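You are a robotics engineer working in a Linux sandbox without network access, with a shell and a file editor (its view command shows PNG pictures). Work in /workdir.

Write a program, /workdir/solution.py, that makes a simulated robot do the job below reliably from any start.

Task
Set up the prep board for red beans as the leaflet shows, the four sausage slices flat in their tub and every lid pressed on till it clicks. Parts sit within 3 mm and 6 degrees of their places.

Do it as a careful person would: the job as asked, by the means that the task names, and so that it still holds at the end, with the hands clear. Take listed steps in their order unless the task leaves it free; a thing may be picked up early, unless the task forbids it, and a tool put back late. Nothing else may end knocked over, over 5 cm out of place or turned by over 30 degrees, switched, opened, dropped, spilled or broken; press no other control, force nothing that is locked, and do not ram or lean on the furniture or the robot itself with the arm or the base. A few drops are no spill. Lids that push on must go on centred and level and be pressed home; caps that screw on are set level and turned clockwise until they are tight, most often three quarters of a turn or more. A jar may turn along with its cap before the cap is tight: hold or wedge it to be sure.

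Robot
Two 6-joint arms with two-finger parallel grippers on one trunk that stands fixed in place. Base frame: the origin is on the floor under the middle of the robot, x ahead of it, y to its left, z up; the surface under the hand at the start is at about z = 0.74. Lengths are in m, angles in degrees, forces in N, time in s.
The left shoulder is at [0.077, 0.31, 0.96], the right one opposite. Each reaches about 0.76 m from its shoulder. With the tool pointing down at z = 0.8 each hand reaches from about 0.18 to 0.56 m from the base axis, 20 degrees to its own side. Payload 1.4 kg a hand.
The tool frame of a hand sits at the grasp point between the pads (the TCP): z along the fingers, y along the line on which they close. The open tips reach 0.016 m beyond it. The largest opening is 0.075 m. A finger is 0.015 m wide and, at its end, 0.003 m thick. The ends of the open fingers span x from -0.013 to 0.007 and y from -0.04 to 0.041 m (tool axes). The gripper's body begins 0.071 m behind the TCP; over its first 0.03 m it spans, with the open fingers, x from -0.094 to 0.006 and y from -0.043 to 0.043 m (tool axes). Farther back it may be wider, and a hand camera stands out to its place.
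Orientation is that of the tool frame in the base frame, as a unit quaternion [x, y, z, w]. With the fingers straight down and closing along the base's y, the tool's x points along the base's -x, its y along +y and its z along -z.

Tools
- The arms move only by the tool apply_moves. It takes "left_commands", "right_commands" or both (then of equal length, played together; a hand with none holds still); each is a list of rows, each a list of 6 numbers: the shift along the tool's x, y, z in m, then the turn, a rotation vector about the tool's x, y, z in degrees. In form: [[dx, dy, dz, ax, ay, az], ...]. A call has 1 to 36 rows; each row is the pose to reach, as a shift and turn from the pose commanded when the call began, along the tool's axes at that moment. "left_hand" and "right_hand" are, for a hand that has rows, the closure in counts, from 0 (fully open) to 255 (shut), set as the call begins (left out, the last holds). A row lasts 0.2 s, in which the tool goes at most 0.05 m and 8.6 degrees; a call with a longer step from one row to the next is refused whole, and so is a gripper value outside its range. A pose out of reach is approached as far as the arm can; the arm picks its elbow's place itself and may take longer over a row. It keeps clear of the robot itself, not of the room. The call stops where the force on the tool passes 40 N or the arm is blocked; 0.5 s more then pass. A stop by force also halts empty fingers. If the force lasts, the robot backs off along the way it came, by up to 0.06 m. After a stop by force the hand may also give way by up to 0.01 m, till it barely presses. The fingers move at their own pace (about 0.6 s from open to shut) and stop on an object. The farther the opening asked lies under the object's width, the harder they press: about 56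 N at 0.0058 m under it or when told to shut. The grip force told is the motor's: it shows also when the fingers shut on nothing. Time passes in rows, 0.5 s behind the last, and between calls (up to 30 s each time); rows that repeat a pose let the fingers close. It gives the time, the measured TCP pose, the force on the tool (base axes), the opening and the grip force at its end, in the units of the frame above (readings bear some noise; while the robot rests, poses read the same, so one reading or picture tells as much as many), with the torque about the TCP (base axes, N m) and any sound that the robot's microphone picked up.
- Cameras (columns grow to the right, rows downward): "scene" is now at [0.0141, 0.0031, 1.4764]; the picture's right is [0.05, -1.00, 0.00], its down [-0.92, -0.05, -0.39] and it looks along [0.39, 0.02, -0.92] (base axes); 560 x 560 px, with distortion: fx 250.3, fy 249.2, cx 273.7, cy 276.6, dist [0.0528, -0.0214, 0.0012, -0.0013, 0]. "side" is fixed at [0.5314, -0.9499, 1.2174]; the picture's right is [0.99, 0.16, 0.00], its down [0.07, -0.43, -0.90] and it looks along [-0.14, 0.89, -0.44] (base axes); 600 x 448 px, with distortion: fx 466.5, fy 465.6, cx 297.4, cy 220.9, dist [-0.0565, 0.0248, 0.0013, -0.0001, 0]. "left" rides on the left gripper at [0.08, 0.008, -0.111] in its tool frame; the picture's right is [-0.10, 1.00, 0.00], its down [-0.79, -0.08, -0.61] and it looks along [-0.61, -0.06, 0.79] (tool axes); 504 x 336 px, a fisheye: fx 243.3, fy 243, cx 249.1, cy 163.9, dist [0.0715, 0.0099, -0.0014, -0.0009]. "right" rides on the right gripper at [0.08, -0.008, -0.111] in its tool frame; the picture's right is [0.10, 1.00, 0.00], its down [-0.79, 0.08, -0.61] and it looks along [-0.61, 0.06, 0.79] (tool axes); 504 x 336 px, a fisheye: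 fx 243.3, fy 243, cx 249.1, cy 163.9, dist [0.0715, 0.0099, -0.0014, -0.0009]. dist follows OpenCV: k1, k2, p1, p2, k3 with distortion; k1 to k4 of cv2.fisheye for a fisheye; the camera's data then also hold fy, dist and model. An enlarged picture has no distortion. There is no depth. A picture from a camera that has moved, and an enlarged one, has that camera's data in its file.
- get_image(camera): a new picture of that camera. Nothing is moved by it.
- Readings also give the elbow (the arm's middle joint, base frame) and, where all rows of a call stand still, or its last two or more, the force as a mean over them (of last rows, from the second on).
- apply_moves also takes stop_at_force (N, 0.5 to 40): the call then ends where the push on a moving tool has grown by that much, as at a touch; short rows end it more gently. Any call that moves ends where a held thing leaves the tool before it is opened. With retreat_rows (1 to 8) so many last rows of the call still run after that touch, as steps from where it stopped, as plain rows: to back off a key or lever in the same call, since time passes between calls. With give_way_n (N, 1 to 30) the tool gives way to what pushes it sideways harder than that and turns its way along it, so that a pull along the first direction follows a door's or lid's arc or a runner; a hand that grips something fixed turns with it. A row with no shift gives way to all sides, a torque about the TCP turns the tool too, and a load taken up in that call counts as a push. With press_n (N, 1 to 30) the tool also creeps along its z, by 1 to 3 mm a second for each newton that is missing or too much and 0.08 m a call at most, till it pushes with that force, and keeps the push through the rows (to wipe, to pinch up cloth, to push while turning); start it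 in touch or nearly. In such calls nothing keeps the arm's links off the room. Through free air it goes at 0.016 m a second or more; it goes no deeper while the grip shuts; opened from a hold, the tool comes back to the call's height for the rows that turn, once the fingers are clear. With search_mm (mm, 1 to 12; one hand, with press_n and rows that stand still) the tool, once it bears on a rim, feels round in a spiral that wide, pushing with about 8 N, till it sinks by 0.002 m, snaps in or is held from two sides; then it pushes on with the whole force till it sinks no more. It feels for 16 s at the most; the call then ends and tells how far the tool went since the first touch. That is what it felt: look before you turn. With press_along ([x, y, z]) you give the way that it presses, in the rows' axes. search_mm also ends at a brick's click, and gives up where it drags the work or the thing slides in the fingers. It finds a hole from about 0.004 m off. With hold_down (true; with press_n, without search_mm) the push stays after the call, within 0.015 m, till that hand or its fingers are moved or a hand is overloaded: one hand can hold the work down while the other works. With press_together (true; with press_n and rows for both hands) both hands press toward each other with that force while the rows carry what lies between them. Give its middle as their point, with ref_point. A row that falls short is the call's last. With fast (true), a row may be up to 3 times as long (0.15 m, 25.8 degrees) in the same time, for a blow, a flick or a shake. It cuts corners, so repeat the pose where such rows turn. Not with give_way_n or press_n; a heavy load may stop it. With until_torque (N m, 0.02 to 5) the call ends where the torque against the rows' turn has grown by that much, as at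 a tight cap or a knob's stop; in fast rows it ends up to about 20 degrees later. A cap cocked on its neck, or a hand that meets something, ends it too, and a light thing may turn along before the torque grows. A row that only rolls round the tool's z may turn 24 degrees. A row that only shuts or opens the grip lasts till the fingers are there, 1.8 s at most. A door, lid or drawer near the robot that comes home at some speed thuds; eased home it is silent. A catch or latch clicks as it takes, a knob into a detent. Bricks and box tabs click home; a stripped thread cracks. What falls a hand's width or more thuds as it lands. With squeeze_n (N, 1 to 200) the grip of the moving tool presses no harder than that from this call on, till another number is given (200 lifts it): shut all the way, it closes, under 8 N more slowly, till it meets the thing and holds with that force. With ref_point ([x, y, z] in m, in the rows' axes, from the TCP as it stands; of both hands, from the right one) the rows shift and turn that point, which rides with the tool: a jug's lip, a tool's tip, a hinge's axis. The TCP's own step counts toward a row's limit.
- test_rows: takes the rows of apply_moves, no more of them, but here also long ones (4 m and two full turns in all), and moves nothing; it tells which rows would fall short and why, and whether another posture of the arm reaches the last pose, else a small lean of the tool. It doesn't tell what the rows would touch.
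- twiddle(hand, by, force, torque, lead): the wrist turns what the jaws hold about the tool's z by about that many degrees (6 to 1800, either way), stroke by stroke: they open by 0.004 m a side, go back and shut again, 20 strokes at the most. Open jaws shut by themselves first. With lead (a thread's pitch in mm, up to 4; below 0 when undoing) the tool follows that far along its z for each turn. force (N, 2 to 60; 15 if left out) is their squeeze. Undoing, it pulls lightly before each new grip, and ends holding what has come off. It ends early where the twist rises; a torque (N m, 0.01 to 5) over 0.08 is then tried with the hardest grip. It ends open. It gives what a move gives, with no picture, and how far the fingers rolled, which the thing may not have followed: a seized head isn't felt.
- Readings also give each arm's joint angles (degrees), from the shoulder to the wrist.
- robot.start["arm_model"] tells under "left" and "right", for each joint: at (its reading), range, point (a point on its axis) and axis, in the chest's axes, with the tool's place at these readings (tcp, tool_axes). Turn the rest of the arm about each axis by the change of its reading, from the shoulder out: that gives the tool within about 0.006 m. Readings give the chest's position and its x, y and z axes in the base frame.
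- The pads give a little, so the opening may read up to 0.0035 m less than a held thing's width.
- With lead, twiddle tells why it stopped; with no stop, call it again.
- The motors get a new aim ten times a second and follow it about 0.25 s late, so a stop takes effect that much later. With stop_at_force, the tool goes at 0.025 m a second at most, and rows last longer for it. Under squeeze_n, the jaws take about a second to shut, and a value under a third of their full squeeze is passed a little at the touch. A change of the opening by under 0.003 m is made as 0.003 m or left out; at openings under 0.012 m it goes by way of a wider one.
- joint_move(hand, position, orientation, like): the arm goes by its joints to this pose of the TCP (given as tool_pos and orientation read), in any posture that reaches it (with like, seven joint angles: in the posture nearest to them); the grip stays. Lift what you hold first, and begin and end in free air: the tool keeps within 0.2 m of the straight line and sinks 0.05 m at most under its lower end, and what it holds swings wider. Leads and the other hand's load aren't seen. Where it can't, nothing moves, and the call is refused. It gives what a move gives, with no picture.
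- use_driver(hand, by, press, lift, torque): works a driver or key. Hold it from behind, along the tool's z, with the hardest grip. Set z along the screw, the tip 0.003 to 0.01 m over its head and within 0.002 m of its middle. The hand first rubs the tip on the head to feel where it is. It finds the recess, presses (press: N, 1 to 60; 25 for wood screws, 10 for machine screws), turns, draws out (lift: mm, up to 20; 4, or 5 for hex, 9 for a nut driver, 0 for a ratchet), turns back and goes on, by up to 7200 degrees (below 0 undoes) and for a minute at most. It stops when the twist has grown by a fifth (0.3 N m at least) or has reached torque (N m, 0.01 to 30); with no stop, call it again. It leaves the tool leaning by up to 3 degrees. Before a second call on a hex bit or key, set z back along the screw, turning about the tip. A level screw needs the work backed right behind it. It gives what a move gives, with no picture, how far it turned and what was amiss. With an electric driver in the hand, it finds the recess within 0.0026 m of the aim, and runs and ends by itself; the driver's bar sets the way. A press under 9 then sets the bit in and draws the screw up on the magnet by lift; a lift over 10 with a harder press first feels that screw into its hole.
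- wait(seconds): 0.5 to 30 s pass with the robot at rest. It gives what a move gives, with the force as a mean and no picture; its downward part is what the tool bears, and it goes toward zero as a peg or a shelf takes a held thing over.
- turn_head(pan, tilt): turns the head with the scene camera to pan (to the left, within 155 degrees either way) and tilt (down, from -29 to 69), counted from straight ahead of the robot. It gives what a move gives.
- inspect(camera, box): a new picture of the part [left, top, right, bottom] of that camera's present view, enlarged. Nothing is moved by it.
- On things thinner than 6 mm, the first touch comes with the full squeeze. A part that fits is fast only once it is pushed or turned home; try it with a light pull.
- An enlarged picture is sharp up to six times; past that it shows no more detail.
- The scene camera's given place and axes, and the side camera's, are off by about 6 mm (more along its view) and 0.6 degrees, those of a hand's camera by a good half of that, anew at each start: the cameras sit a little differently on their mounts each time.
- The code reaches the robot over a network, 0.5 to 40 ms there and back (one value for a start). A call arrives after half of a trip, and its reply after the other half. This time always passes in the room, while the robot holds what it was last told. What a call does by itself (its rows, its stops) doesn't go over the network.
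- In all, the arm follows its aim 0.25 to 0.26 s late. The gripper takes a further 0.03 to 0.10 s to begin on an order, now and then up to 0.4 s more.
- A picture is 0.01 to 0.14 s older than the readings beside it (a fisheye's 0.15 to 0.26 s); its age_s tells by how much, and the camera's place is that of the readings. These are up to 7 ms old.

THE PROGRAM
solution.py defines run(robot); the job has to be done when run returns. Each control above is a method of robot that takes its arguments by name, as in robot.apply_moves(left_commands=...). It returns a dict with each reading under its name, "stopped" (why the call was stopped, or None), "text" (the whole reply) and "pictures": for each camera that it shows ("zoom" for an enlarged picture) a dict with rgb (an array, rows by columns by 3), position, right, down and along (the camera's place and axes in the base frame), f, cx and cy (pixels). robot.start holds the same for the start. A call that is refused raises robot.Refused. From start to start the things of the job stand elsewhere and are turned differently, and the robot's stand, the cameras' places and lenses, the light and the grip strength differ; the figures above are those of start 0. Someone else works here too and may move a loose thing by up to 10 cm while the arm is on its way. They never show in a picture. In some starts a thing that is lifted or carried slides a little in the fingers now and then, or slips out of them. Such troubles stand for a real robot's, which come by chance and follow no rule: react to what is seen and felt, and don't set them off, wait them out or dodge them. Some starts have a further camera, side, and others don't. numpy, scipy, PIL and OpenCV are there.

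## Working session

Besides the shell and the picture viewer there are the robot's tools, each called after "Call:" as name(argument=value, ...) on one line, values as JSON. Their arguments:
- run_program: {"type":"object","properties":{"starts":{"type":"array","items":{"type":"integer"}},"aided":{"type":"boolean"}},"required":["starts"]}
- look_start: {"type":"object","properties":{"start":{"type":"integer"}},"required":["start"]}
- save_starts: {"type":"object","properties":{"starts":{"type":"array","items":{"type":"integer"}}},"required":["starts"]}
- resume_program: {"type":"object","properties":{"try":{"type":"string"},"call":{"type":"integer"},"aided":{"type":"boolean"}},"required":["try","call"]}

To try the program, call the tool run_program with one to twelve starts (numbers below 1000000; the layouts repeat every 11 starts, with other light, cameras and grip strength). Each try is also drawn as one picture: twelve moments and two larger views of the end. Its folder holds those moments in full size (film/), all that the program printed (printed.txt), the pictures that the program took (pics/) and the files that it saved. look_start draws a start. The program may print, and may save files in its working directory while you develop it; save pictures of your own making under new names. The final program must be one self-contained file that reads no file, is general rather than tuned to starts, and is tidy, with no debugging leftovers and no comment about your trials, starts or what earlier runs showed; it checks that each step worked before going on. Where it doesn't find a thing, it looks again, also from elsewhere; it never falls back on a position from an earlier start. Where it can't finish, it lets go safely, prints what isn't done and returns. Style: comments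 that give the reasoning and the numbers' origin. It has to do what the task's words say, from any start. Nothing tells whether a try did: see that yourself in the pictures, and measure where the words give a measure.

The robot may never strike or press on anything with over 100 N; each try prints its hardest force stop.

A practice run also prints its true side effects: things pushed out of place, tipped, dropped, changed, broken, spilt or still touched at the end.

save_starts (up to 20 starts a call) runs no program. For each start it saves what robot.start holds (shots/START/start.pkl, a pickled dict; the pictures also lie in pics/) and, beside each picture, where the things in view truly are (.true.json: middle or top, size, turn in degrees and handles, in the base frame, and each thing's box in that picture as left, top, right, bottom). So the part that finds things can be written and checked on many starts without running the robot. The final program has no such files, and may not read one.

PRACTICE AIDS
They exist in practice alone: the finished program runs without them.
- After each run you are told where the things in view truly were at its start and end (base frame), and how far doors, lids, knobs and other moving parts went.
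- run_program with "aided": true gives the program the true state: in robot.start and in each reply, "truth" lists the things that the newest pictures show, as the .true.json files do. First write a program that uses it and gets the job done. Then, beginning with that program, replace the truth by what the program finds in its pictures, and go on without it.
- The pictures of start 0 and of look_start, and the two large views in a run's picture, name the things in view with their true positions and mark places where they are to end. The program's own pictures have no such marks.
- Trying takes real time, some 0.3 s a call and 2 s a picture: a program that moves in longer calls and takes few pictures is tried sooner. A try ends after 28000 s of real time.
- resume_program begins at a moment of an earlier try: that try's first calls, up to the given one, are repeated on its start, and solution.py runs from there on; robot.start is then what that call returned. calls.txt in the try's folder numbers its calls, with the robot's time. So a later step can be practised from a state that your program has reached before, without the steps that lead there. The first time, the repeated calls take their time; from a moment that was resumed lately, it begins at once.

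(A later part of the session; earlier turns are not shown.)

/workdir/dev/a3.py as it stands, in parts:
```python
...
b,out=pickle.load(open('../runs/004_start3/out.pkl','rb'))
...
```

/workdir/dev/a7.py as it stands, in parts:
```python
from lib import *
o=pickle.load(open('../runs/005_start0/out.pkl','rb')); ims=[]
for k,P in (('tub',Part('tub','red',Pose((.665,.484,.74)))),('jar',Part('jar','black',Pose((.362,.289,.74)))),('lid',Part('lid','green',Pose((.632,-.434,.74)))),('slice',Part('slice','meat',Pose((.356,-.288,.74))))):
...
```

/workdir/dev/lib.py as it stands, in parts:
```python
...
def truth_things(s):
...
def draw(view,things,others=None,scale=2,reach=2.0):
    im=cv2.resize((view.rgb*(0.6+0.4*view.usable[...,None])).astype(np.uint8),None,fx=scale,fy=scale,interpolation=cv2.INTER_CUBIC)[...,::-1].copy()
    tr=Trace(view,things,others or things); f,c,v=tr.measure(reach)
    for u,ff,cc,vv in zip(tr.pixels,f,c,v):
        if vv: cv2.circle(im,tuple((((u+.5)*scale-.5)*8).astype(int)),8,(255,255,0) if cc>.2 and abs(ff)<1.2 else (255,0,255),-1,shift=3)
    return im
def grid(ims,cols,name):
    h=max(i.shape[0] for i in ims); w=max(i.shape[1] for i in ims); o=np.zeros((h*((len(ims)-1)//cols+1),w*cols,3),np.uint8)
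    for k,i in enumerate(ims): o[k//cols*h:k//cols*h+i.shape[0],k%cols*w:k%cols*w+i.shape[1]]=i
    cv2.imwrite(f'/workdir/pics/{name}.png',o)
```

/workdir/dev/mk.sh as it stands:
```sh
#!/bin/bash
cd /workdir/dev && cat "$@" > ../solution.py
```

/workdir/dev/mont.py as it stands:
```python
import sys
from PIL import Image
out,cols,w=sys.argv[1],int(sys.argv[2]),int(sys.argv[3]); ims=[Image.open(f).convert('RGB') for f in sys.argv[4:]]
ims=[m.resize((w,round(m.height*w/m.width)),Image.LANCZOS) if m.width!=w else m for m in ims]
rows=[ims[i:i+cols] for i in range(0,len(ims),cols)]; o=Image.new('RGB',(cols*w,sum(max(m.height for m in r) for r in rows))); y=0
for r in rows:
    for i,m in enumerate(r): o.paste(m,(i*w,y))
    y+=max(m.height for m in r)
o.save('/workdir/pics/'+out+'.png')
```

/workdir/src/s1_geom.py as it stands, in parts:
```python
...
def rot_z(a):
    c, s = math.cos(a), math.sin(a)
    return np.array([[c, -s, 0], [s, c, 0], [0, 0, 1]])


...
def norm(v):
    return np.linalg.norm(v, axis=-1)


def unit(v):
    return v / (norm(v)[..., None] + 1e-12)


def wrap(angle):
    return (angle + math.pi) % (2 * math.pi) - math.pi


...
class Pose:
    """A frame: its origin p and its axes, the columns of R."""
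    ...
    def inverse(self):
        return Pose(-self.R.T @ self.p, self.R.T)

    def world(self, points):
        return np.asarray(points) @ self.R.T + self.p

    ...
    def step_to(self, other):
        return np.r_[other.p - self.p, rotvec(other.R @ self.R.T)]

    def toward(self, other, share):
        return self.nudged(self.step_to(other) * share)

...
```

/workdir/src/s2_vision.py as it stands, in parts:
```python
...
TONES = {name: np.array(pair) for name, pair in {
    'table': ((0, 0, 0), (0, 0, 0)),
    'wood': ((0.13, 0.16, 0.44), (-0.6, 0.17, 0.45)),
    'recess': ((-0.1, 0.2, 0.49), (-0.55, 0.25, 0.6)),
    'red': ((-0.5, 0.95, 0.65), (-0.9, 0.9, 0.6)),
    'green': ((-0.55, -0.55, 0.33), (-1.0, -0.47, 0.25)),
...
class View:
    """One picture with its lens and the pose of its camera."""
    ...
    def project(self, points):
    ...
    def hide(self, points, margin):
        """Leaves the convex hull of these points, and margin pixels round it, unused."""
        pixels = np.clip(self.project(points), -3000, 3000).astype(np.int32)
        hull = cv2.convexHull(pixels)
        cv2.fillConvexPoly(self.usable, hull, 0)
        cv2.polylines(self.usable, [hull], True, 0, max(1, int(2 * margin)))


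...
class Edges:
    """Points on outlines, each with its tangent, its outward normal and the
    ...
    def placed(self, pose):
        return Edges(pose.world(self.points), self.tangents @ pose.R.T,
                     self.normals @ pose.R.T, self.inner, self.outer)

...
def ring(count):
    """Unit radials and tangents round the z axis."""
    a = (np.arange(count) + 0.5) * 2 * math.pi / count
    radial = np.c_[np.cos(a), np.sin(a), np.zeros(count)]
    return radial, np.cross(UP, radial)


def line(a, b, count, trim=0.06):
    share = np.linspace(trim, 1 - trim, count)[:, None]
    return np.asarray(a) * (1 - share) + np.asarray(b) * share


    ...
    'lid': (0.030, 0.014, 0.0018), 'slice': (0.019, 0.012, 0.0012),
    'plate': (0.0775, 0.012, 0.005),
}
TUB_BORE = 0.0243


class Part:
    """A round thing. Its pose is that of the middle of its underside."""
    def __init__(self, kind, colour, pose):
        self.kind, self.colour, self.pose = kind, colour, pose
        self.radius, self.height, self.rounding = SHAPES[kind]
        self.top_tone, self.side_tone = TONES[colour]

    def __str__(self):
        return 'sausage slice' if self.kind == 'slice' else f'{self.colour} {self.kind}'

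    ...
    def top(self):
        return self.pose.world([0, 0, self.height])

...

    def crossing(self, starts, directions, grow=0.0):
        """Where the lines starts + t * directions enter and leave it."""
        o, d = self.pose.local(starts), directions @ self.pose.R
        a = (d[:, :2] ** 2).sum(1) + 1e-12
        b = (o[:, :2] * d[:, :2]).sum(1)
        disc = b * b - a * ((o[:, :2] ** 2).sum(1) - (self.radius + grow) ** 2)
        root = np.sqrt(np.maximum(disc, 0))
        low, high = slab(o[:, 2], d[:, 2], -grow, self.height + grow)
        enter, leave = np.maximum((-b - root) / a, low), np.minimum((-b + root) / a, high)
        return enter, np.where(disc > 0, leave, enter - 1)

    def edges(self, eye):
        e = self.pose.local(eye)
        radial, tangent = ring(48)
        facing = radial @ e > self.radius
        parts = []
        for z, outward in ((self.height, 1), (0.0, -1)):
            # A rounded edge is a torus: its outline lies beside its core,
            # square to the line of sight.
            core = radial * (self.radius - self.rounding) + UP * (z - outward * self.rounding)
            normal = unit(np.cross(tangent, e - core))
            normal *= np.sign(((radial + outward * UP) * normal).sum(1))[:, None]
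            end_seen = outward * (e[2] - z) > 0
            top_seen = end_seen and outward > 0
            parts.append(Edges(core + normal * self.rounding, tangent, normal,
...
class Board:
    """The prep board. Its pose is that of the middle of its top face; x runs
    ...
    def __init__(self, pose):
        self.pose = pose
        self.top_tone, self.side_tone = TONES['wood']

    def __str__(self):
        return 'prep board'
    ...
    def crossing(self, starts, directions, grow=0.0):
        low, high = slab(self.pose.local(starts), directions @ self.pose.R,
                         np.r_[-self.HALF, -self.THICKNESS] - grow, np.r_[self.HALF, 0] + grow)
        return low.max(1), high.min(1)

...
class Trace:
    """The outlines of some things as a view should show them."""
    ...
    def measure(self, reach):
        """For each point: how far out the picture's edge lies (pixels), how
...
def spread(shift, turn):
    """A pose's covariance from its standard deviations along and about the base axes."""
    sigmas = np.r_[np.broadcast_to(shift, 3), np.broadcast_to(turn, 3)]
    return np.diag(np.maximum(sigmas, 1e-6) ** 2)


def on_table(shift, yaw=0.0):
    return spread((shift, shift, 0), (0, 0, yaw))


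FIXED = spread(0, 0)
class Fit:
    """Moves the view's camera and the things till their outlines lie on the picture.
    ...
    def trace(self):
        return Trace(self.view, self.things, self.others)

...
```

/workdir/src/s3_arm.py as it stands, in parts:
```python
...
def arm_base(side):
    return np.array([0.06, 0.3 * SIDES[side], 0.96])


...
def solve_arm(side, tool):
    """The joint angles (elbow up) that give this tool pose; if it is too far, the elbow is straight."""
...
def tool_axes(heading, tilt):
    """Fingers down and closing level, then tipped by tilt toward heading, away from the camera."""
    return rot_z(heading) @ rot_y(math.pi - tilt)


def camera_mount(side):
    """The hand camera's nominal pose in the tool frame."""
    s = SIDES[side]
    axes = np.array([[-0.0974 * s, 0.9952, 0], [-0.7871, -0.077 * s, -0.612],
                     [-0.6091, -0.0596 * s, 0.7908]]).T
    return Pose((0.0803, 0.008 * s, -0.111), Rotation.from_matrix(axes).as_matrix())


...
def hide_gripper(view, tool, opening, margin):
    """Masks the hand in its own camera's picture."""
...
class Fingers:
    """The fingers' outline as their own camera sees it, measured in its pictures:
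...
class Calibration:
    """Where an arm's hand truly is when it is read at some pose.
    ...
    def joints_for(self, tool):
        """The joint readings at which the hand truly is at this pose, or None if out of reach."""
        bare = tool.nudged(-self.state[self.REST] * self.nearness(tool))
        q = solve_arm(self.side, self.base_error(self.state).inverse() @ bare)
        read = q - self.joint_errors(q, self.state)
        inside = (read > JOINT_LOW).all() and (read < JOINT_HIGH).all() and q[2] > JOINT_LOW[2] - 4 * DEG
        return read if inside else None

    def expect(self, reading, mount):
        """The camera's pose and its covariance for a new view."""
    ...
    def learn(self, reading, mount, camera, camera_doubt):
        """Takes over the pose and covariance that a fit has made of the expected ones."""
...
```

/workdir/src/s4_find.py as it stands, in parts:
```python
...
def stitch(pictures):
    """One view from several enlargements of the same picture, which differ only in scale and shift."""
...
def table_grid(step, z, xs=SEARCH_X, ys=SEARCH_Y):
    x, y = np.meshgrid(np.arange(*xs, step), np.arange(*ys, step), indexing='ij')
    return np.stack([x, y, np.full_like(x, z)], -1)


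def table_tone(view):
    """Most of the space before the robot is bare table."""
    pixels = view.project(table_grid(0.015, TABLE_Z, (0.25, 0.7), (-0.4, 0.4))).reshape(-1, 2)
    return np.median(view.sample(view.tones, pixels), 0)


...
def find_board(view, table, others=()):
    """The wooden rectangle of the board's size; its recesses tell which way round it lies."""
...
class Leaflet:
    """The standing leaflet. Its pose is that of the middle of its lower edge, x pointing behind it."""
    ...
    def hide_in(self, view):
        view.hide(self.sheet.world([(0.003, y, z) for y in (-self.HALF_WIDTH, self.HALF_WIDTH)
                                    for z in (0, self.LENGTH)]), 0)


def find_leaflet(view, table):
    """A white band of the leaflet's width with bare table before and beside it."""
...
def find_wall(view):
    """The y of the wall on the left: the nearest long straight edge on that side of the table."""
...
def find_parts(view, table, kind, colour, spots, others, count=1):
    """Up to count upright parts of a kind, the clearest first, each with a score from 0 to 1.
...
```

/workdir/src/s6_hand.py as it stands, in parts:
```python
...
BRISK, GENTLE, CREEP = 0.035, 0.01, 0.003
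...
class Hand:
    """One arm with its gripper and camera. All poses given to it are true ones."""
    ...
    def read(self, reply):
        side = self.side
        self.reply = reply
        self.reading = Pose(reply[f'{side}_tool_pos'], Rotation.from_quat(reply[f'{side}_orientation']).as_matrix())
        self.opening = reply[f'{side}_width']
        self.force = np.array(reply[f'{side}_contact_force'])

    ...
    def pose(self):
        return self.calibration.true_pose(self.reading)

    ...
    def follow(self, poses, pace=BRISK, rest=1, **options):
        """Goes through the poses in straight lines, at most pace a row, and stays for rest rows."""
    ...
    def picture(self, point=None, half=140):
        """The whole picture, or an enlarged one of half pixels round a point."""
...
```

```bash
cd /workdir; cat >> src/s4_find.py <<'E'
def clash(a, b, eye):
    """Whether two candidates can't both be there: they overlap, or one would hide the other."""
    if {a.kind, b.kind} == {'plate', 'slice'}:
        return False
    if norm((a.pose.p - b.pose.p)[:2]) < a.radius + b.radius - 0.008:
        return True
    for front, back in ((a, b), (b, a)):
        enter, leave = front.crossing(back.top[None], unit(eye - back.top)[None], -0.008 * (front.kind == 'slice'))
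        if leave[0] > max(enter[0], 0):
            return True
    return False


class Scene:
    """What is known of the table: the things, each with its pose and the covariance of that."""

    def __init__(self):
        tubs, jars = Board.ROWS['tub'][3], Board.ROWS['jar'][3]
        self.tubs = [Part('tub', colour, None) for colour in tubs]
        self.lids = [Part('lid', colour, None) for colour in tubs]
        self.jars = [Part('jar', colour, None) for colour in jars]
        self.slices = [Part('slice', 'meat', None) for _ in range(4)]
        self.plate = Part('plate', 'white', None)
        self.board, self.leaflet, self.wall = None, None, 0.45

    @property
    def all_parts(self):
        return [self.plate] + self.tubs + self.jars + self.lids + self.slices

    @property
    def parts(self):
        return [part for part in self.all_parts if part.pose is not None]

    @property
    def things(self):
        return [thing for thing in (self.board, self.leaflet) if thing] + self.parts

    def bare_table(self, points, margin=0.0):
        """Which points are clear of the board, the leaflet and the wall."""
        free = (np.abs(self.board.pose.local(points)[..., :2]) > Board.HALF + margin).any(-1)
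        if self.leaflet:
            local = self.leaflet.pose.local(points)
            free &= (local[..., 0] < -margin) | (np.abs(local[..., 1]) > Leaflet.HALF_WIDTH + margin)
        return free & (points[..., 1] < self.wall - margin)

    def search(self, view):
        """Looks for the parts whose place isn't known, in a view from the head."""
        table = table_tone(view)
        spots = table_grid(0.003, TABLE_Z).reshape(-1, 3)
        spots = spots[self.bare_table(spots)]
        missing = [part for part in self.all_parts if part.pose is None]
        for colour in dict.fromkeys(part.colour for part in missing):
            wanted = [part for part in missing if part.colour == colour]
            if colour == 'meat' and self.plate.pose is not None:
                on_plate = norm((spots - self.plate.pose.p)[:, :2]) < self.plate.radius - 0.01
                places = spots + PLATE_FLOOR * UP * on_plate[:, None]
            else:
                places = spots
            options = {}
            for kind in {part.kind for part in wanted}:
                found = find_parts(view, table, kind, colour, places, self.things, 6 if kind == 'slice' else 3)
                options[kind] = [(quality, part) for quality, part in found if quality > 0.35
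                                 and not any(clash(part, other, view.pose.p) for other in self.parts)]
            # Things of one colour pass for each other, so they are chosen together.
            best, chosen = 0.0, ()
            for choice in itertools.product(*(options[part.kind] + [(0.0, None)] for part in wanted)):
                total = sum(quality for quality, _ in choice)
                there = [part for _, part in choice if part]
                if total > best and not any(clash(a, b, view.pose.p) for a, b in itertools.combinations(there, 2)):
                    best, chosen = total, choice
            for part, (_, found) in zip(wanted, chosen):
                if found:
                    part.pose, part.doubt = found.pose, on_table(0.003)


E
python3 - <<'E'
s=open('src/s2_vision.py').read()
s=s.replace("TUB_BORE = 0.0243\n","TUB_BORE = 0.0243\nPLATE_FLOOR = 0.004\n")
s=s.replace("""        self.top_tone, self.side_tone = TONES[colour]

    def __str__""","""        self.top_tone, self.side_tone = TONES[colour]
        self.doubt = None

    def __str__""")
s=s.replace("""        self.top_tone, self.side_tone = TONES['wood']
""","""        self.top_tone, self.side_tone = TONES['wood']
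        self.doubt = on_table(0.002, 0.3 * DEG)
""")
open('src/s2_vision.py','w').write(s)
E
cd dev; cat > a12.py <<'E'
from lib import *
LAY=[]
for s in range(11):
    t0=time.time()
    o=pickle.load(open(f'../runs/006_start{s}/out.pkl','rb')); v=stitch(o['zoom']); T=truth_things(s)
    sc=Scene(); tab=table_tone(v); sc.board=find_board(v,tab); sc.leaflet=find_leaflet(v,tab); sc.wall=find_wall(View(o['full'])); sc.search(v)
    err=[min(norm(p.pose.p-t.pose.p) for p in sc.parts if (p.kind,p.colour)==(t.kind,t.colour)) for t in T[1:]]
    print(s,len(sc.parts),'maxerr',round(max(err)*1e3,1),'white lid',sc.lids[2].pose.p, 'far',[(str(p),round(r,3)) for p in sc.parts for r in [min(norm((p.pose.p-arm_base(h))[:2]) for h in SIDES)] if r>.66],round(time.time()-t0,1))
    LAY.append(dict(board=(sc.board.pose.p,sc.board.pose.R),leaf=(sc.leaflet.pose.p,sc.leaflet.pose.R),wall=sc.wall,parts=[p.pose.p for p in sc.all_parts]))
pickle.dump(LAY,open('lay.pkl','wb'))
E
python3 a12.py
```

```text
0 17 maxerr 16.4 white lid [ 0.4396 -0.3569  0.74  ] far [] 4.9
1 17 maxerr 9.4 white lid [ 0.7872 -0.3557  0.74  ] far [('brown jar', np.float64(0.671)), ('white lid', np.float64(0.729))] 4.5
2 17 maxerr 13.9 white lid [ 0.4043 -0.4689  0.74  ] far [('black jar', np.float64(0.707)), ('green lid', np.float64(0.702))] 3.9
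3 17 maxerr 4.1 white lid [ 0.4425 -0.3898  0.74  ] far [('green lid', np.float64(0.694)), ('sausage slice', np.float64(0.671))] 3.7
4 17 maxerr 9.8 white lid [ 0.7236 -0.4982  0.74  ] far [('red tub', np.float64(0.67)), ('white lid', np.float64(0.693))] 3.6
5 17 maxerr 16.7 white lid [ 0.8728 -0.2438  0.74  ] far [('yellow jar', np.float64(0.697)), ('white lid', np.float64(0.815))] 3.8
6 17 maxerr 6.3 white lid [ 0.4801 -0.5222  0.74  ] far [('black jar', np.float64(0.667))] 4.0
7 17 maxerr 16.4 white lid [ 0.863  -0.2551  0.74  ] far [('green lid', np.float64(0.678)), ('white lid', np.float64(0.804))] 4.2
8 17 maxerr 20.6 white lid [ 0.5105 -0.3072  0.74  ] far [('yellow tub', np.float64(0.719)), ('yellow lid', np.float64(0.665)), ('red lid', np.float64(0.664))] 4.2
9 17 maxerr 10.2 white lid [ 0.6062 -0.6486  0.74  ] far [('red lid', np.float64(0.743)), ('sausage slice', np.float64(0.701))] 4.1
10 17 maxerr 12.0 white lid [ 0.3832 -0.3751  0.74  ] far [('orange jar', np.float64(0.709)), ('red lid', np.float64(0.673))] 4.3
```

```bash
cd /workdir/dev; cat > a13.py <<'E'
from lib import *
ims=[]
for s in (5,7,8,9):
    o=pickle.load(open(f'../runs/006_start{s}/out.pkl','rb')); v=stitch(o['zoom'])
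    sc=Scene(); tab=table_tone(v); sc.board=find_board(v,tab); sc.leaflet=find_leaflet(v,tab); sc.wall=find_wall(View(o['full'])); sc.leaflet.hide_in(v); sc.search(v)
    print(s,[t['centre'] for t in o['truth'] if t['name']=='tub lid'], sc.lids[2].pose.p)
    im=draw(v,sc.parts+[sc.board],sc.things,scale=1); ims.append(im[:480,im.shape[1]//2-200:])
grid(ims,2,'a')
E
python3 a13.py
```

```text
5 [[0.692, -0.366, 0.747], [0.528, -0.546, 0.747], [0.419, -0.481, 0.747]] [ 0.4274 -0.4693  0.74  ]
7 [[0.644, -0.267, 0.747], [0.751, -0.373, 0.747], [0.387, -0.481, 0.747]] [ 0.3698 -0.4798  0.74  ]
8 [[0.707, -0.073, 0.747], [0.687, -0.379, 0.747], [0.531, -0.307, 0.747]] [ 0.5105 -0.3072  0.74  ]
9 [[0.611, -0.369, 0.747], [0.497, -0.652, 0.747], [0.608, -0.65, 0.747]] [ 0.6062 -0.6486  0.74  ]
```

View /workdir/pics/a.png

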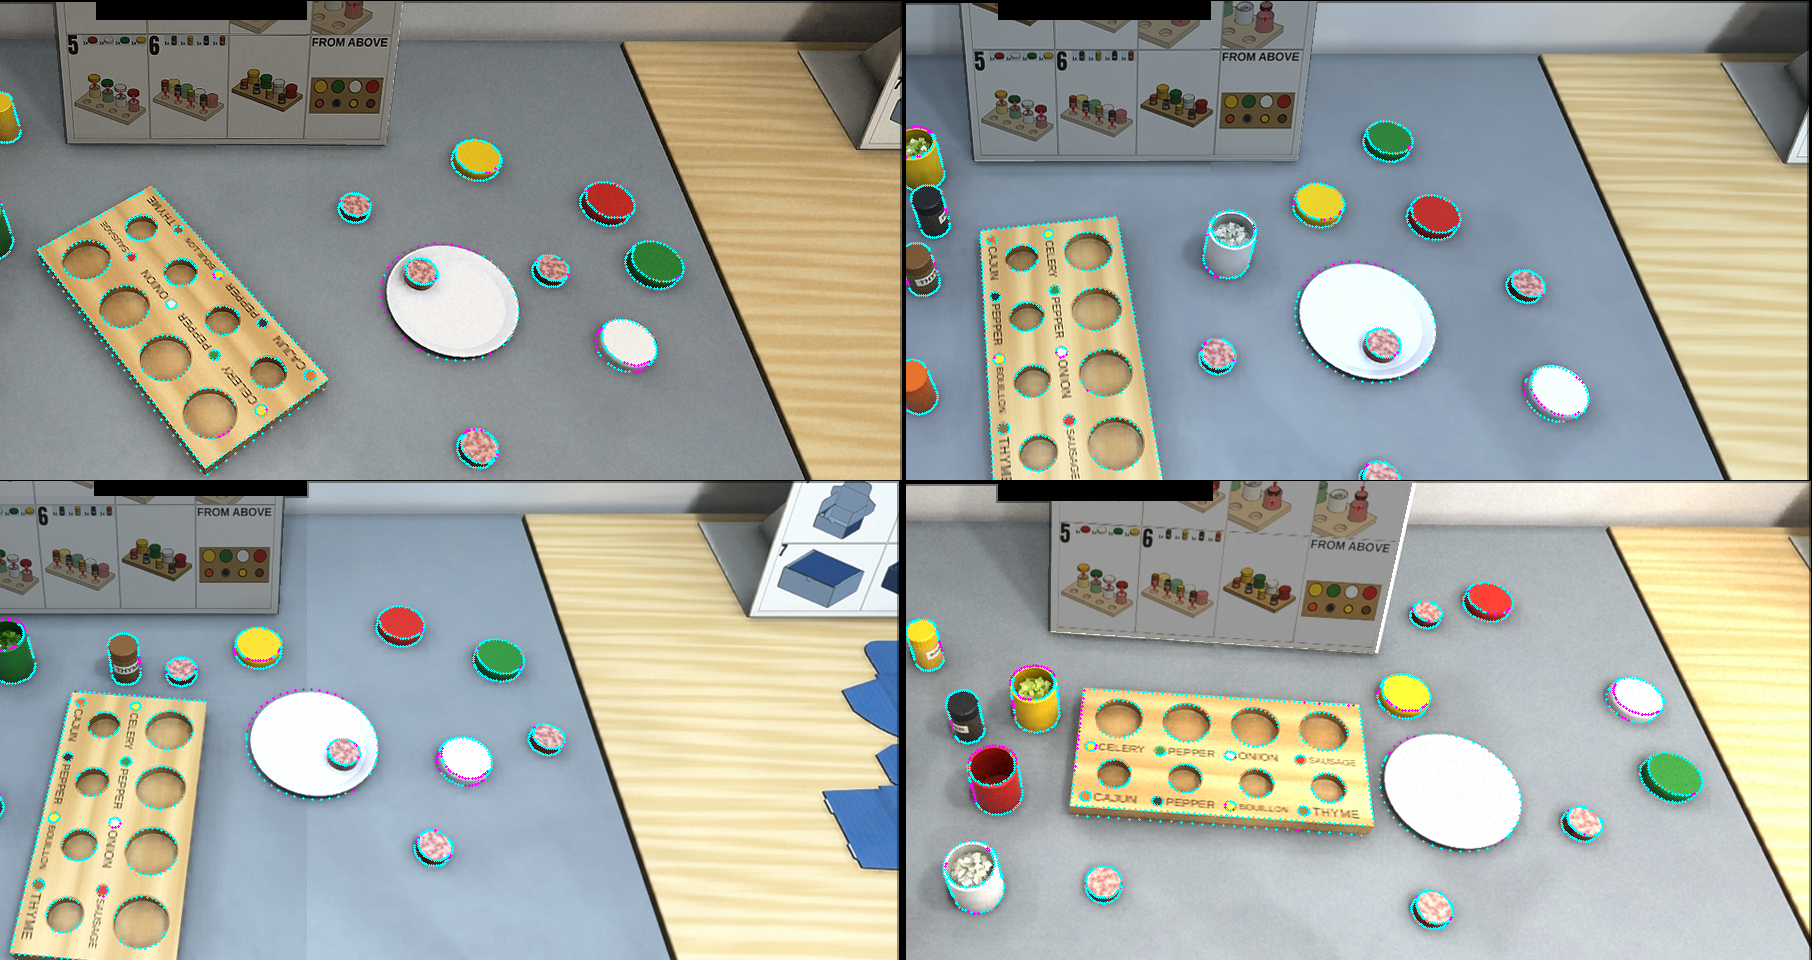

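```bash
cd /workdir/dev; cat a3.py | head -30; python3 - <<'E'
import pickle
o=pickle.load(open('/workdir/runs/004_start3/out.pkl','rb')); print(type(o),len(o)); x=o[0] if isinstance(o,list) else o; print(type(x), x.keys() if isinstance(x,dict) else [type(k) for k in x])
E
```

```text
from lib import *
b,out=pickle.load(open('../runs/004_start3/out.pkl','rb'))
T=truth_things(3); T+= [Part('lid','yellow',Pose((.674,-.238,.74))),Part('lid','white',Pose((.444,-.392,.74)))]
v=View(out[0][2]); f=Fit(v,{t:on_table(.0005,.01) for t in T},T,spread(.008,.7*DEG)); print(v.stated.step_to(v.pose),f.overall)
red=Part('lid','red',Pose(v.on_plane([497,366],.754)-UP*.014)); Fit(v,{red:on_table(.01)},T); T.append(red)
ims=[draw(v,T,scale=1.2)]; data=[]; t0=time.time()
for k,(h,rd,im,cmd) in enumerate(out[3:]):
    q=joint_angles(h,rd[h+'_joint angles']); tool=Pose(rd[h+'_tool_pos'],arm_frames(h,q)[-1].R)
    v=View(im); hide_gripper(v,v.stated@camera_mount(h).inverse(),.075,.03)
    TT=copy.deepcopy(T)
    f=Fit(v,{t:on_table(.0005 if t.kind!='board' else 0) for t in TT},TT,spread(.012,3*DEG),reach=8*DEG)
    d=v.stated.step_to(v.pose); sd=np.sqrt(np.diag(f.doubt[v]))
    data.append((h,q,v.stated,v.pose,f.doubt[v],f.overall,f.points_on_edge))
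    if k%6==0: print(k,h,np.round(d[:3]*1e3,1),np.round(d[3:]/DEG,1),round(f.overall,2),f.points_on_edge,np.round(sd[:3]*1e3,2),np.round(sd[3:]/DEG,2))
    if k in(0,5,12,39,47): ims.append(draw(v,TT,scale=1.6))
print(time.time()-t0,np.sort([d[5] for d in data])[:12])
pickle.dump(data,open('cal3.pkl','wb')); grid(ims[1:5],2,'a')
<class 'tuple'> 2
<class 'tuple'> [<class 'dict'>, <class 'list'>]
```

```bash
cd /workdir/dev; cat > a14.py <<'E'
from lib import *
from scipy.optimize import least_squares
b,out=pickle.load(open('../runs/004_start3/out.pkl','rb')); data=pickle.load(open('cal3.pkl','rb')); L=pickle.load(open('lay.pkl','rb'))[3]
class Rim:
    kind='rim'; top_tone=TONES['white'][0]
    def __init__(s,p,r): s.pose=Pose(p); s.r=r
    def edges(s,eye):
        a,t=ring(64); return Edges(a*s.r,t,a,s.top_tone).placed(s.pose)
V=[]
for (h,rd,im,cmd),d in zip(out[3:],data):
    if h!='right': continue
    v=View(im); hide_gripper(v,v.stated@camera_mount(h).inverse(),.075,.04); v.pose=d[3]; V.append(v)
x=np.r_[L['parts'][0][:2],.752,.075]
for it,w in enumerate((8,6,4,3,2,2,2)):
    A=[];B=[];W=[]
    for v in V:
        r=Rim(x[:3],x[3]); tr=Trace(v,[r],[])
        if len(tr.pixels)<20: continue
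        f,c,iv=tr.measure(w); A.append(np.c_[tr.gain,(tr.gain*unit((tr.points-x[:3])*(1,1,0))).sum(1)]); B.append(f); W.append(c)
    A,B,W=map(np.concatenate,(A,B,W)); s=least_squares(lambda d:(A@d*1e-3-B)*W,np.zeros(4),loss='cauchy',f_scale=.4); x=x+s.x*1e-3
print(x,np.median(abs(s.fun[W>.5])))
o=pickle.load(open('../runs/005_start0/out.pkl','rb')); print(type(o), o.keys() if isinstance(o,dict) else len(o))
ims=[]
for v in V:
    u=v.project(x[:3])
    if 70<u[0]<430 and 50<u[1]<280: ims.append((norm(v.pose.p-x[:3]),cv2.resize(v.rgb[max(0,int(u[1])-70):int(u[1])+70,max(0,int(u[0])-90):int(u[0])+90,::-1],None,fx=2.5,fy=2.5)))
grid([i for d,i in sorted(ims,key=lambda a:a[0])[:4]],4,'a')
E
python3 a14.py
```

```text
[ 0.5272 -0.2305  0.7498  0.075 ] 0.09733842488566354
<class 'dict'> dict_keys(['lid', 'slice', 'jar', 'tub', 'leaf', 'f0', 'f110', 'f200', 'full'])
```

```bash
cd /workdir; python3 - <<'E'
s=open('src/s2_vision.py').read()
s=s.replace("'plate': (0.0775, 0.012, 0.005),","'plate': (0.075, 0.010, 0.0),")
s=s.replace("""        radial, tangent = ring(48)
        facing""","""        radial, tangent = ring(48)
        if self.kind == 'plate':
            return Edges(radial * self.radius + UP * self.height, tangent, radial, self.top_tone).placed(self.pose)
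        facing""")
open('src/s2_vision.py','w').write(s)
s=open('src/s4_find.py').read()
s=s.replace("""        table = table_tone(view)
        spots = table_grid(0.003""","""        table = table_tone(view)
        if self.leaflet:
            self.leaflet.hide_in(view)
        spots = table_grid(0.003""")
open('src/s4_find.py','w').write(s)
s=open('src/s2_vision.py').read()
s=s.replace("""    def crossing(self, starts, directions, grow=0.0):
        \"\"\"Where the lines""","""    def hull(self, grow=0.0):
        radial = ring(20)[0] * (self.radius + grow)
        return self.pose.world(np.r_[radial - grow * UP, radial + (self.height + grow) * UP])

    def crossing(self, starts, directions, grow=0.0):
        \"\"\"Where the lines""")
open('src/s2_vision.py','w').write(s)
E
cat >> src/s6_hand.py <<'E'

    def see_fingers(self, view):
        """Refines the camera's place on the hand from the open fingers in a view."""
        view.pose = self.mount
        reach = 0.004 + 20 * math.sqrt(self.mount_doubt[0, 0])
        fit = Fit(view, {Fingers(self.opening): FIXED}, [], self.mount_doubt, reach)
        if fit.overall > 0.6:
            self.mount, self.mount_doubt = view.pose, fit.doubt[view] + spread(0.0002, 0)
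        return fit.overall > 0.6

    def place_view(self, view, scene, point):
        """Fits the view's camera and the things in it to each other, and learns from that.

        Returns the fit, or None if the things aren't there as expected."""
        reading = view.stated @ camera_mount(self.side).inverse()
        view.pose, doubt = self.calibration.expect(reading, self.mount)
        tool = view.pose @ self.mount.inverse()
        hide_gripper(view, tool, self.opening, 0.012 + 4 * math.sqrt(self.mount_doubt[0, 0]))
        if self.held:
            self.held.pose = tool @ self.in_hand
            view.hide(self.held.hull(0.002), 0)
        others = [thing for thing in scene.things if thing is not self.held]
        things = [thing for thing in others if thing.kind != 'leaflet']
        before = [thing.pose for thing in things]
        blur = math.sqrt(np.trace(doubt[3:, 3:]) + (np.trace(doubt[:3, :3]) + 0.003 ** 2) / norm(point - view.pose.p) ** 2)
        fit = Fit(view, {thing: thing.doubt for thing in things}, others, doubt, min(2 * blur, 12 * DEG))
        good = fit.overall > 0.45 and fit.points_on_edge >= 25
        for thing, pose in zip(things, before):
            if not good or fit.support[thing] < 0.4 or fit.seen[thing] < 0.25:
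                thing.pose = pose
        if not good:
            return None
        self.calibration.learn(reading, self.mount, view.pose, fit.doubt[view])
        return fit
E
cat > src/s5_plan.py <<'E'
# ---------------------------------------------------------------------------
# Planning
# ---------------------------------------------------------------------------

def bearing(side, point):
    """The direction and the distance of a point from the arm's upright axis."""
    offset = point - arm_base(side)
    return math.atan2(offset[1], offset[0]), math.hypot(offset[0], offset[1])


def sweep(side, start, end, step=0.035):
    """Poses on the way from start to end, swinging round the arm's axis. The hand
    turns about the vertical only, save for the change of its tilt, so what it holds stays upright."""
    ends = []
    for pose in (start, end):
        azimuth, distance = bearing(side, pose.p)
        heading = math.atan2(-pose.R[0, 1], pose.R[1, 1])
        ends.append((np.array([azimuth, distance, pose.p[2], wrap(heading - azimuth)]),
                     Pose(R=rot_z(-heading) @ pose.R)))
    (a, tilt_a), (b, tilt_b) = ends
    change = b - a
    length = math.hypot(change[0] * max(a[1], b[1]), norm(change[1:3]))
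    turn = math.hypot(change[0] + change[3], norm(tilt_a.step_to(tilt_b)))
    count = max(1, math.ceil(length / step), math.ceil(turn / (6.5 * DEG)))
    poses = []
    for share in np.arange(1, count + 1) / count:
        azimuth, distance, z, heading = a + share * change
        point = arm_base(side) * (1, 1, 0) + rot_z(azimuth) @ (distance, 0, z)
        poses.append(Pose(point, rot_z(azimuth + heading) @ tilt_a.toward(tilt_b, share).R))
    return poses


def parked(side):
    """Hand raised to about the head's height, where it hides nothing of the table."""
    return Pose((0.42, 0.3 * SIDES[side], 1.31), tool_axes(0, 80 * DEG))


E
cat > dev/x0.py <<'E'
import pickle
np.set_printoptions(precision=4,suppress=True,linewidth=200)
MM=np.array([1e3,1e3,1e3,1/DEG,1/DEG,1/DEG])
def save(view,things,others,name,scale=1.5):
    im=cv2.resize((view.rgb*(0.6+0.4*view.usable[...,None])).astype(np.uint8),None,fx=scale,fy=scale,interpolation=cv2.INTER_CUBIC)[...,::-1].copy()
    tr=Trace(view,things,others); f,c,v=tr.measure(2.0)
    for u,ff,cc,vv in zip(tr.pixels,f,c,v):
        if vv: cv2.circle(im,tuple((((u+.5)*scale-.5)*8).astype(int)),8,(255,255,0) if cc>.2 and abs(ff)<1.2 else (255,0,255),-1,shift=3)
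    cv2.imwrite(name+'.jpg',im)
def go(h,pose,**k): return h.follow(sweep(h.side,h.pose,pose),**k)
def look(h,sc,point,half=140,name=None):
    v=h.picture(point if half else None,half); e=h.pose@h.mount
    f=h.place_view(v,sc,point)
    print('look',name,None if f is None else (round(f.overall,2),f.points_on_edge),np.round(e.step_to(v.pose)*MM,1))
    if name: save(v,[t for t in sc.things if t.kind!='leaflet' and t is not h.held],sc.things,name)
    return v,f
def setup(robot,sides=SIDES):
    H={s:Hand(robot,s) for s in SIDES}; sc=Scene()
    for s,h in H.items(): go(h,parked(s))
    robot.turn_head(pan=0,tilt=58); robot.wait(seconds=.5)
    full=View(robot.get_image(camera='scene')['pictures']['scene']); Z=[]
    for y in (.41,0,-.41):
        u=full.project(np.array([[x,y+dy,z] for x,z in((.22,.74),(.83,.8)) for dy in(-.27,.27)]))
        Z.append(robot.inspect(camera='scene',box=[int(b) for b in np.r_[u.min(0),u.max(0)]])['pictures']['zoom'])
    v=stitch(Z); tab=table_tone(v); sc.board=find_board(v,tab); sc.leaflet=find_leaflet(v,tab); sc.wall=find_wall(full); sc.search(v)
    print('found',len(sc.parts),'wall',sc.wall)
    for s in sides:
        h=H[s]; m=SIDES[s]
        for k,(az,r,z,hd,tl) in enumerate(((-35,.40,.93,0,15),(-30,.42,.90,40,10),(-15,.48,.90,-25,35))):
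            p=arm_base(s)*(1,1,0)+rot_z(az*m*DEG)@(r,0,z)
            go(h,Pose(p,tool_axes((az+hd)*m*DEG,tl*DEG)),rest=2)
            print(h.see_fingers(h.picture(h.pose.p,100)),np.round(camera_mount(s).step_to(h.mount)*MM,1))
            look(h,sc,p*(1,1,0)+UP*TABLE_Z,0,f'cal_{s}{k}')
        if s!=list(sides)[-1]: go(h,parked(s))
    return H,sc
def rep(h,tag,target=None):
    r=h.reply
    print(tag,'p',h.pose.p,'cmd-err',np.round(h.command.step_to(h.reading)*MM,1),'F',h.force,'w',h.opening,'g',r[h.side+'_grip_force'],'stop',r['stopped'],[l for l in r['text'].split('\n') if ':' not in l or 'sound' in l or 'heard' in l])
E
cat > dev/x1.py <<'E'
def run(robot):
    H,sc=setup(robot,['right']); h=H['right']
    # bare spot: touch with the tips, then with the camera
    spots=table_grid(.01,TABLE_Z,(.3,.7),(-.6,-.1)).reshape(-1,3)
    def freest(tilt,r0,r1):
        best=None
        for p in spots:
            az,r=bearing('right',p)
            if not r0<r<r1: continue
            seg=line(p,p-rot_z(az)[:,0]*.17*math.sin(tilt+.6),6,0)
            if not sc.bare_table(seg,.05).all(): continue
            d=min(norm((seg-t.pose.p)[:,:2]).min()-t.radius for t in sc.parts)
            if best is None or d>best[0]: best=(d,p,az)
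        return best
    for tilt,r0,r1 in ((0,.3,.45),(50,.5,.62),(62,.5,.62),(72,.55,.66)):
        d,p,az=freest(tilt*DEG,r0,r1); R=tool_axes(az,tilt*DEG); print('tilt',tilt,'free',round(d,3),p)
        go(h,Pose(p+UP*.14,R)); go(h,Pose(p+UP*.075,R),rest=2); look(h,sc,p,0,f't{tilt}')
        z=.022 if tilt<55 else .034 if tilt<65 else .058
        go(h,Pose(p+UP*z,R),pace=GENTLE,rest=2)
        for k in range(16):
            h.follow([Pose(p+UP*(z-.002*k),R)],rest=2); T=h.pose
            print('  ',round((z-.002*k)*1e3),'tip',round((T.world([[.007,y,.016] for y in(-.039,.039)])[:,2].min()-TABLE_Z)*1e3,1),'cam',round(((T@h.mount).p[2]-TABLE_Z)*1e3,1),'nomcam',round(((T@camera_mount('right')).p[2]-TABLE_Z)*1e3,1),'dz',round((h.reading.p-h.command.p)[2]*1e3,1),h.force,h.reply['right_ft_torque'])
            if h.force[2]>9 or (h.reading.p-h.command.p)[2]>.007: break
        go(h,Pose(p+UP*.14,R))
    q=np.degrees(solve_arm('right',h.reading)); print(q,h.reply['right_joint angles'])
E
dev/mk.sh ../src/s*.py x0.py x1.py 2>/dev/null || (cd dev; ./mk.sh ../src/s*.py x0.py x1.py); cd dev; ./mk.sh ../src/s*.py x0.py x1.py; wc -l ../solution.py; python3 -c "
from lib import *
for s in SIDES:
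    c=Calibration(s); print(np.degrees(c.joints_for(parked(s))))
    P=sweep(s,Pose((.27,.447*SIDES[s],1.0),tool_axes(0,0)),parked(s)); print(len(P),[c.joints_for(p) is not None for p in P])
"
```

```text
1213 ../solution.py
[  0.     -14.5274  72.9211  41.6064  -0.       0.    ]
13 [True, True, True, True, True, True, True, True, True, True, True, True, True]
[  0.     -14.5274  72.9211  41.6064  -0.       0.    ]
13 [True, True, True, True, True, True, True, True, True, True, True, True, True]
```

Call:
run_program(starts=[2])

```text
start 2: the program ran to its end; ended at 69 s after 50 calls; force stops 0; side effects: none; picture: runs/007_start2/film.png
truly, at the start (base frame, m): prep board middle [0.431, -0.012, 0.751], turned -176.0 degrees; celery tub middle [0.343, 0.364, 0.77], turned 56.0 degrees; pepper tub middle [0.366, 0.14, 0.77], turned -16.0 degrees; onion tub middle [0.707, 0.389, 0.77], turned -75.0 degrees; sausage tub middle [0.49, 0.407, 0.77], turned -149.0 degrees; cajun seasoning jar middle [0.476, 0.198, 0.768], turned -157.0 degrees; black pepper jar middle [0.76, 0.238, 0.768], turned -154.0 degrees; bouillon jar middle [0.668, 0.069, 0.768], turned -45.0 degrees; thyme jar middle [0.639, 0.278, 0.768], turned -116.0 degrees; thick sausage slice middle [0.516, -0.517, 0.746], turned 40.0 degrees; thick sausage slice middle [0.664, -0.119, 0.746], turned 72.0 degrees; thick sausage slice middle [0.617, -0.29, 0.746], turned 154.0 degrees; thick sausage slice middle [0.304, -0.309, 0.746], turned 83.0 degrees; tub lid middle [0.563, -0.445, 0.747], turned 89.0 degrees; tub lid middle [0.735, -0.446, 0.747], turned -49.0 degrees; tub lid middle [0.393, -0.471, 0.747], turned 68.0 degrees
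truly, at the end (base frame, m): prep board middle [0.431, -0.012, 0.751], turned -176.0 degrees; celery tub middle [0.343, 0.364, 0.77], turned 56.0 degrees; pepper tub middle [0.366, 0.14, 0.77], turned -16.0 degrees; onion tub middle [0.707, 0.389, 0.77], turned -75.0 degrees; sausage tub middle [0.49, 0.407, 0.77], turned -149.0 degrees; cajun seasoning jar middle [0.476, 0.198, 0.768], turned -157.0 degrees; black pepper jar middle [0.76, 0.238, 0.768], turned -154.0 degrees; bouillon jar middle [0.668, 0.069, 0.768], turned -45.0 degrees; thyme jar middle [0.639, 0.278, 0.768], turned -116.0 degrees; thick sausage slice middle [0.516, -0.517, 0.746], turned 40.0 degrees; thick sausage slice middle [0.664, -0.119, 0.746], turned 72.0 degrees; thick sausage slice middle [0.617, -0.29, 0.746], turned 154.0 degrees; thick sausage slice middle [0.304, -0.309, 0.746], turned 83.0 degrees; tub lid middle [0.563, -0.445, 0.747], turned 89.0 degrees; tub lid middle [0.735, -0.446, 0.747], turned -49.0 degrees; tub lid middle [0.393, -0.471, 0.747], turned 68.0 degrees
found 17 wall 0.5800000000000002
True [ 6.5  2.  -1.6 -0.4 -0.1  0.1]
look cal_right0 (np.float64(0.9), 930) [ 6.   2.6  0.5 -2.  -2.1  1.3]
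True [ 6.6  2.  -1.5 -0.4 -0.2  0.1]
look cal_right1 (np.float64(0.91), 1049) [ 0.   1.3  1.4  0.2 -0.   0.2]
True [ 6.6  1.9 -1.5 -0.4 -0.2  0.1]
look cal_right2 (np.float64(0.92), 991) [ 0.1 -0.7  0.3  0.3  0.3  0. ]
tilt 0 free 0.135 [ 0.3  -0.6   0.74]
look t0 (np.float64(0.85), 259) [ 4.2  4.6  2.9  0.1 -0.3  0. ]
   22 tip 7.2 cam 136.0 nomcam 134.4 dz 1.5 [-0.7  1.2  0.8] [-0.02, 0.01, -0.02]
   20 tip 6.1 cam 134.9 nomcam 133.3 dz 2.4 [-0.8  3.   2.7] [-0.1, 0.04, 0.01]
   18 tip 5.7 cam 134.7 nomcam 133.1 dz 4.0 [-0.6  1.7  6.5] [-0.19, 0.15, 0.01]
   16 tip 5.4 cam 134.6 nomcam 133.0 dz 5.6 [ 0.5  1.6 10.3] [-0.29, 0.26, 0.05]
tilt 50 free 0.048 [ 0.57 -0.14  0.74]
look t50 (np.float64(0.85), 586) [-3.3  0.   0.7  0.1  0.1  0.1]
   22 tip 6.9 cam 29.2 nomcam 33.2 dz 0.6 [-1.6 -0.4  0.8] [-0.03, 0.02, -0.02]
   20 tip 4.9 cam 27.2 nomcam 31.3 dz 0.7 [-1.  -0.7  1.1] [0.02, 0.04, -0.02]
   18 tip 3.2 cam 25.4 nomcam 29.5 dz 0.9 [-1.   0.4  0.5] [0.01, 0.0, -0.02]
   16 tip 1.4 cam 23.7 nomcam 27.7 dz 1.1 [-6.  -1.7  5.8] [-0.19, -0.04, -0.19]
   14 tip 0.7 cam 23.0 nomcam 27.0 dz 2.4 [-10.8  -3.5  11.6] [-0.12, -0.02, -0.07]
tilt 62 free 0.048 [ 0.56 -0.14  0.74]
look t62 (np.float64(0.82), 508) [ 0.1 -1.  -0.4  0.1  0.1 -0. ]
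   34 tip 21.0 cam 11.5 nomcam 16.6 dz 0.9 [ 0.1 -0.5  0.4] [0.0, 0.03, 0.02]
   32 tip 19.9 cam 10.4 nomcam 15.4 dz 1.9 [-0.6  0.3  1.5] [-0.02, 0.03, 0.0]
   30 tip 18.9 cam 9.4 nomcam 14.5 dz 2.8 [-3.1 -1.  10.9] [-0.53, 1.68, 0.08]
tilt 72 free 0.043 [ 0.59 -0.14  0.74]
look t72 (np.float64(0.71), 299) [-1.3  0.4 -0.1 -0.   0.2  0.2]
   58 tip 47.3 cam 12.2 nomcam 18.0 dz 1.2 [-7.2 -2.4 11.9] [-0.59, 2.02, -0.04]
[ 15.7579  33.3102 118.7497 -43.7541  -2.1879   0.8786] [15.7, 33.3, 0.0, 118.7, -43.7, 87.7, 0.8]
```

```bash
cd /workdir; ls runs | tail -3; d=$(ls -d runs/* | tail -1); cat $d/printed.txt | cut -c1-220
```

```text
006_start8
006_start9
007_start2
found 17 wall 0.5800000000000002
True [ 6.5  2.  -1.6 -0.4 -0.1  0.1]
look cal_right0 (np.float64(0.9), 930) [ 6.   2.6  0.5 -2.  -2.1  1.3]
True [ 6.6  2.  -1.5 -0.4 -0.2  0.1]
look cal_right1 (np.float64(0.91), 1049) [ 0.   1.3  1.4  0.2 -0.   0.2]
True [ 6.6  1.9 -1.5 -0.4 -0.2  0.1]
look cal_right2 (np.float64(0.92), 991) [ 0.1 -0.7  0.3  0.3  0.3  0. ]
tilt 0 free 0.135 [ 0.3  -0.6   0.74]
look t0 (np.float64(0.85), 259) [ 4.2  4.6  2.9  0.1 -0.3  0. ]
   22 tip 7.2 cam 136.0 nomcam 134.4 dz 1.5 [-0.7  1.2  0.8] [-0.02, 0.01, -0.02]
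   20 tip 6.1 cam 134.9 nomcam 133.3 dz 2.4 [-0.8  3.   2.7] [-0.1, 0.04, 0.01]
   18 tip 5.7 cam 134.7 nomcam 133.1 dz 4.0 [-0.6  1.7  6.5] [-0.19, 0.15, 0.01]
   16 tip 5.4 cam 134.6 nomcam 133.0 dz 5.6 [ 0.5  1.6 10.3] [-0.29, 0.26, 0.05]
tilt 50 free 0.048 [ 0.57 -0.14  0.74]
look t50 (np.float64(0.85), 586) [-3.3  0.   0.7  0.1  0.1  0.1]
   22 tip 6.9 cam 29.2 nomcam 33.2 dz 0.6 [-1.6 -0.4  0.8] [-0.03, 0.02, -0.02]
   20 tip 4.9 cam 27.2 nomcam 31.3 dz 0.7 [-1.  -0.7  1.1] [0.02, 0.04, -0.02]
   18 tip 3.2 cam 25.4 nomcam 29.5 dz 0.9 [-1.   0.4  0.5] [0.01, 0.0, -0.02]
   16 tip 1.4 cam 23.7 nomcam 27.7 dz 1.1 [-6.  -1.7  5.8] [-0.19, -0.04, -0.19]
   14 tip 0.7 cam 23.0 nomcam 27.0 dz 2.4 [-10.8  -3.5  11.6] [-0.12, -0.02, -0.07]
tilt 62 free 0.048 [ 0.56 -0.14  0.74]
look t62 (np.float64(0.82), 508) [ 0.1 -1.  -0.4  0.1  0.1 -0. ]
   34 tip 21.0 cam 11.5 nomcam 16.6 dz 0.9 [ 0.1 -0.5  0.4] [0.0, 0.03, 0.02]
   32 tip 19.9 cam 10.4 nomcam 15.4 dz 1.9 [-0.6  0.3  1.5] [-0.02, 0.03, 0.0]
   30 tip 18.9 cam 9.4 nomcam 14.5 dz 2.8 [-3.1 -1.  10.9] [-0.53, 1.68, 0.08]
tilt 72 free 0.043 [ 0.59 -0.14  0.74]
look t72 (np.float64(0.71), 299) [-1.3  0.4 -0.1 -0.   0.2  0.2]
   58 tip 47.3 cam 12.2 nomcam 18.0 dz 1.2 [-7.2 -2.4 11.9] [-0.59, 2.02, -0.04]
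[ 15.7579  33.3102 118.7497 -43.7541  -2.1879   0.8786] [15.7, 33.3, 0.0, 118.7, -43.7, 87.7, 0.8]
```

```bash
cd /workdir/dev; ls ../runs/007_start2; python3 mont.py a 2 756 ../runs/007_start2/{cal_right0,t0,t50,t62}.jpg
```

```text
cal_right0.jpg
cal_right1.jpg
cal_right2.jpg
calls.txt
film
film.png
pics
printed.txt
solution.py
t0.jpg
t50.jpg
t62.jpg
t72.jpg
```

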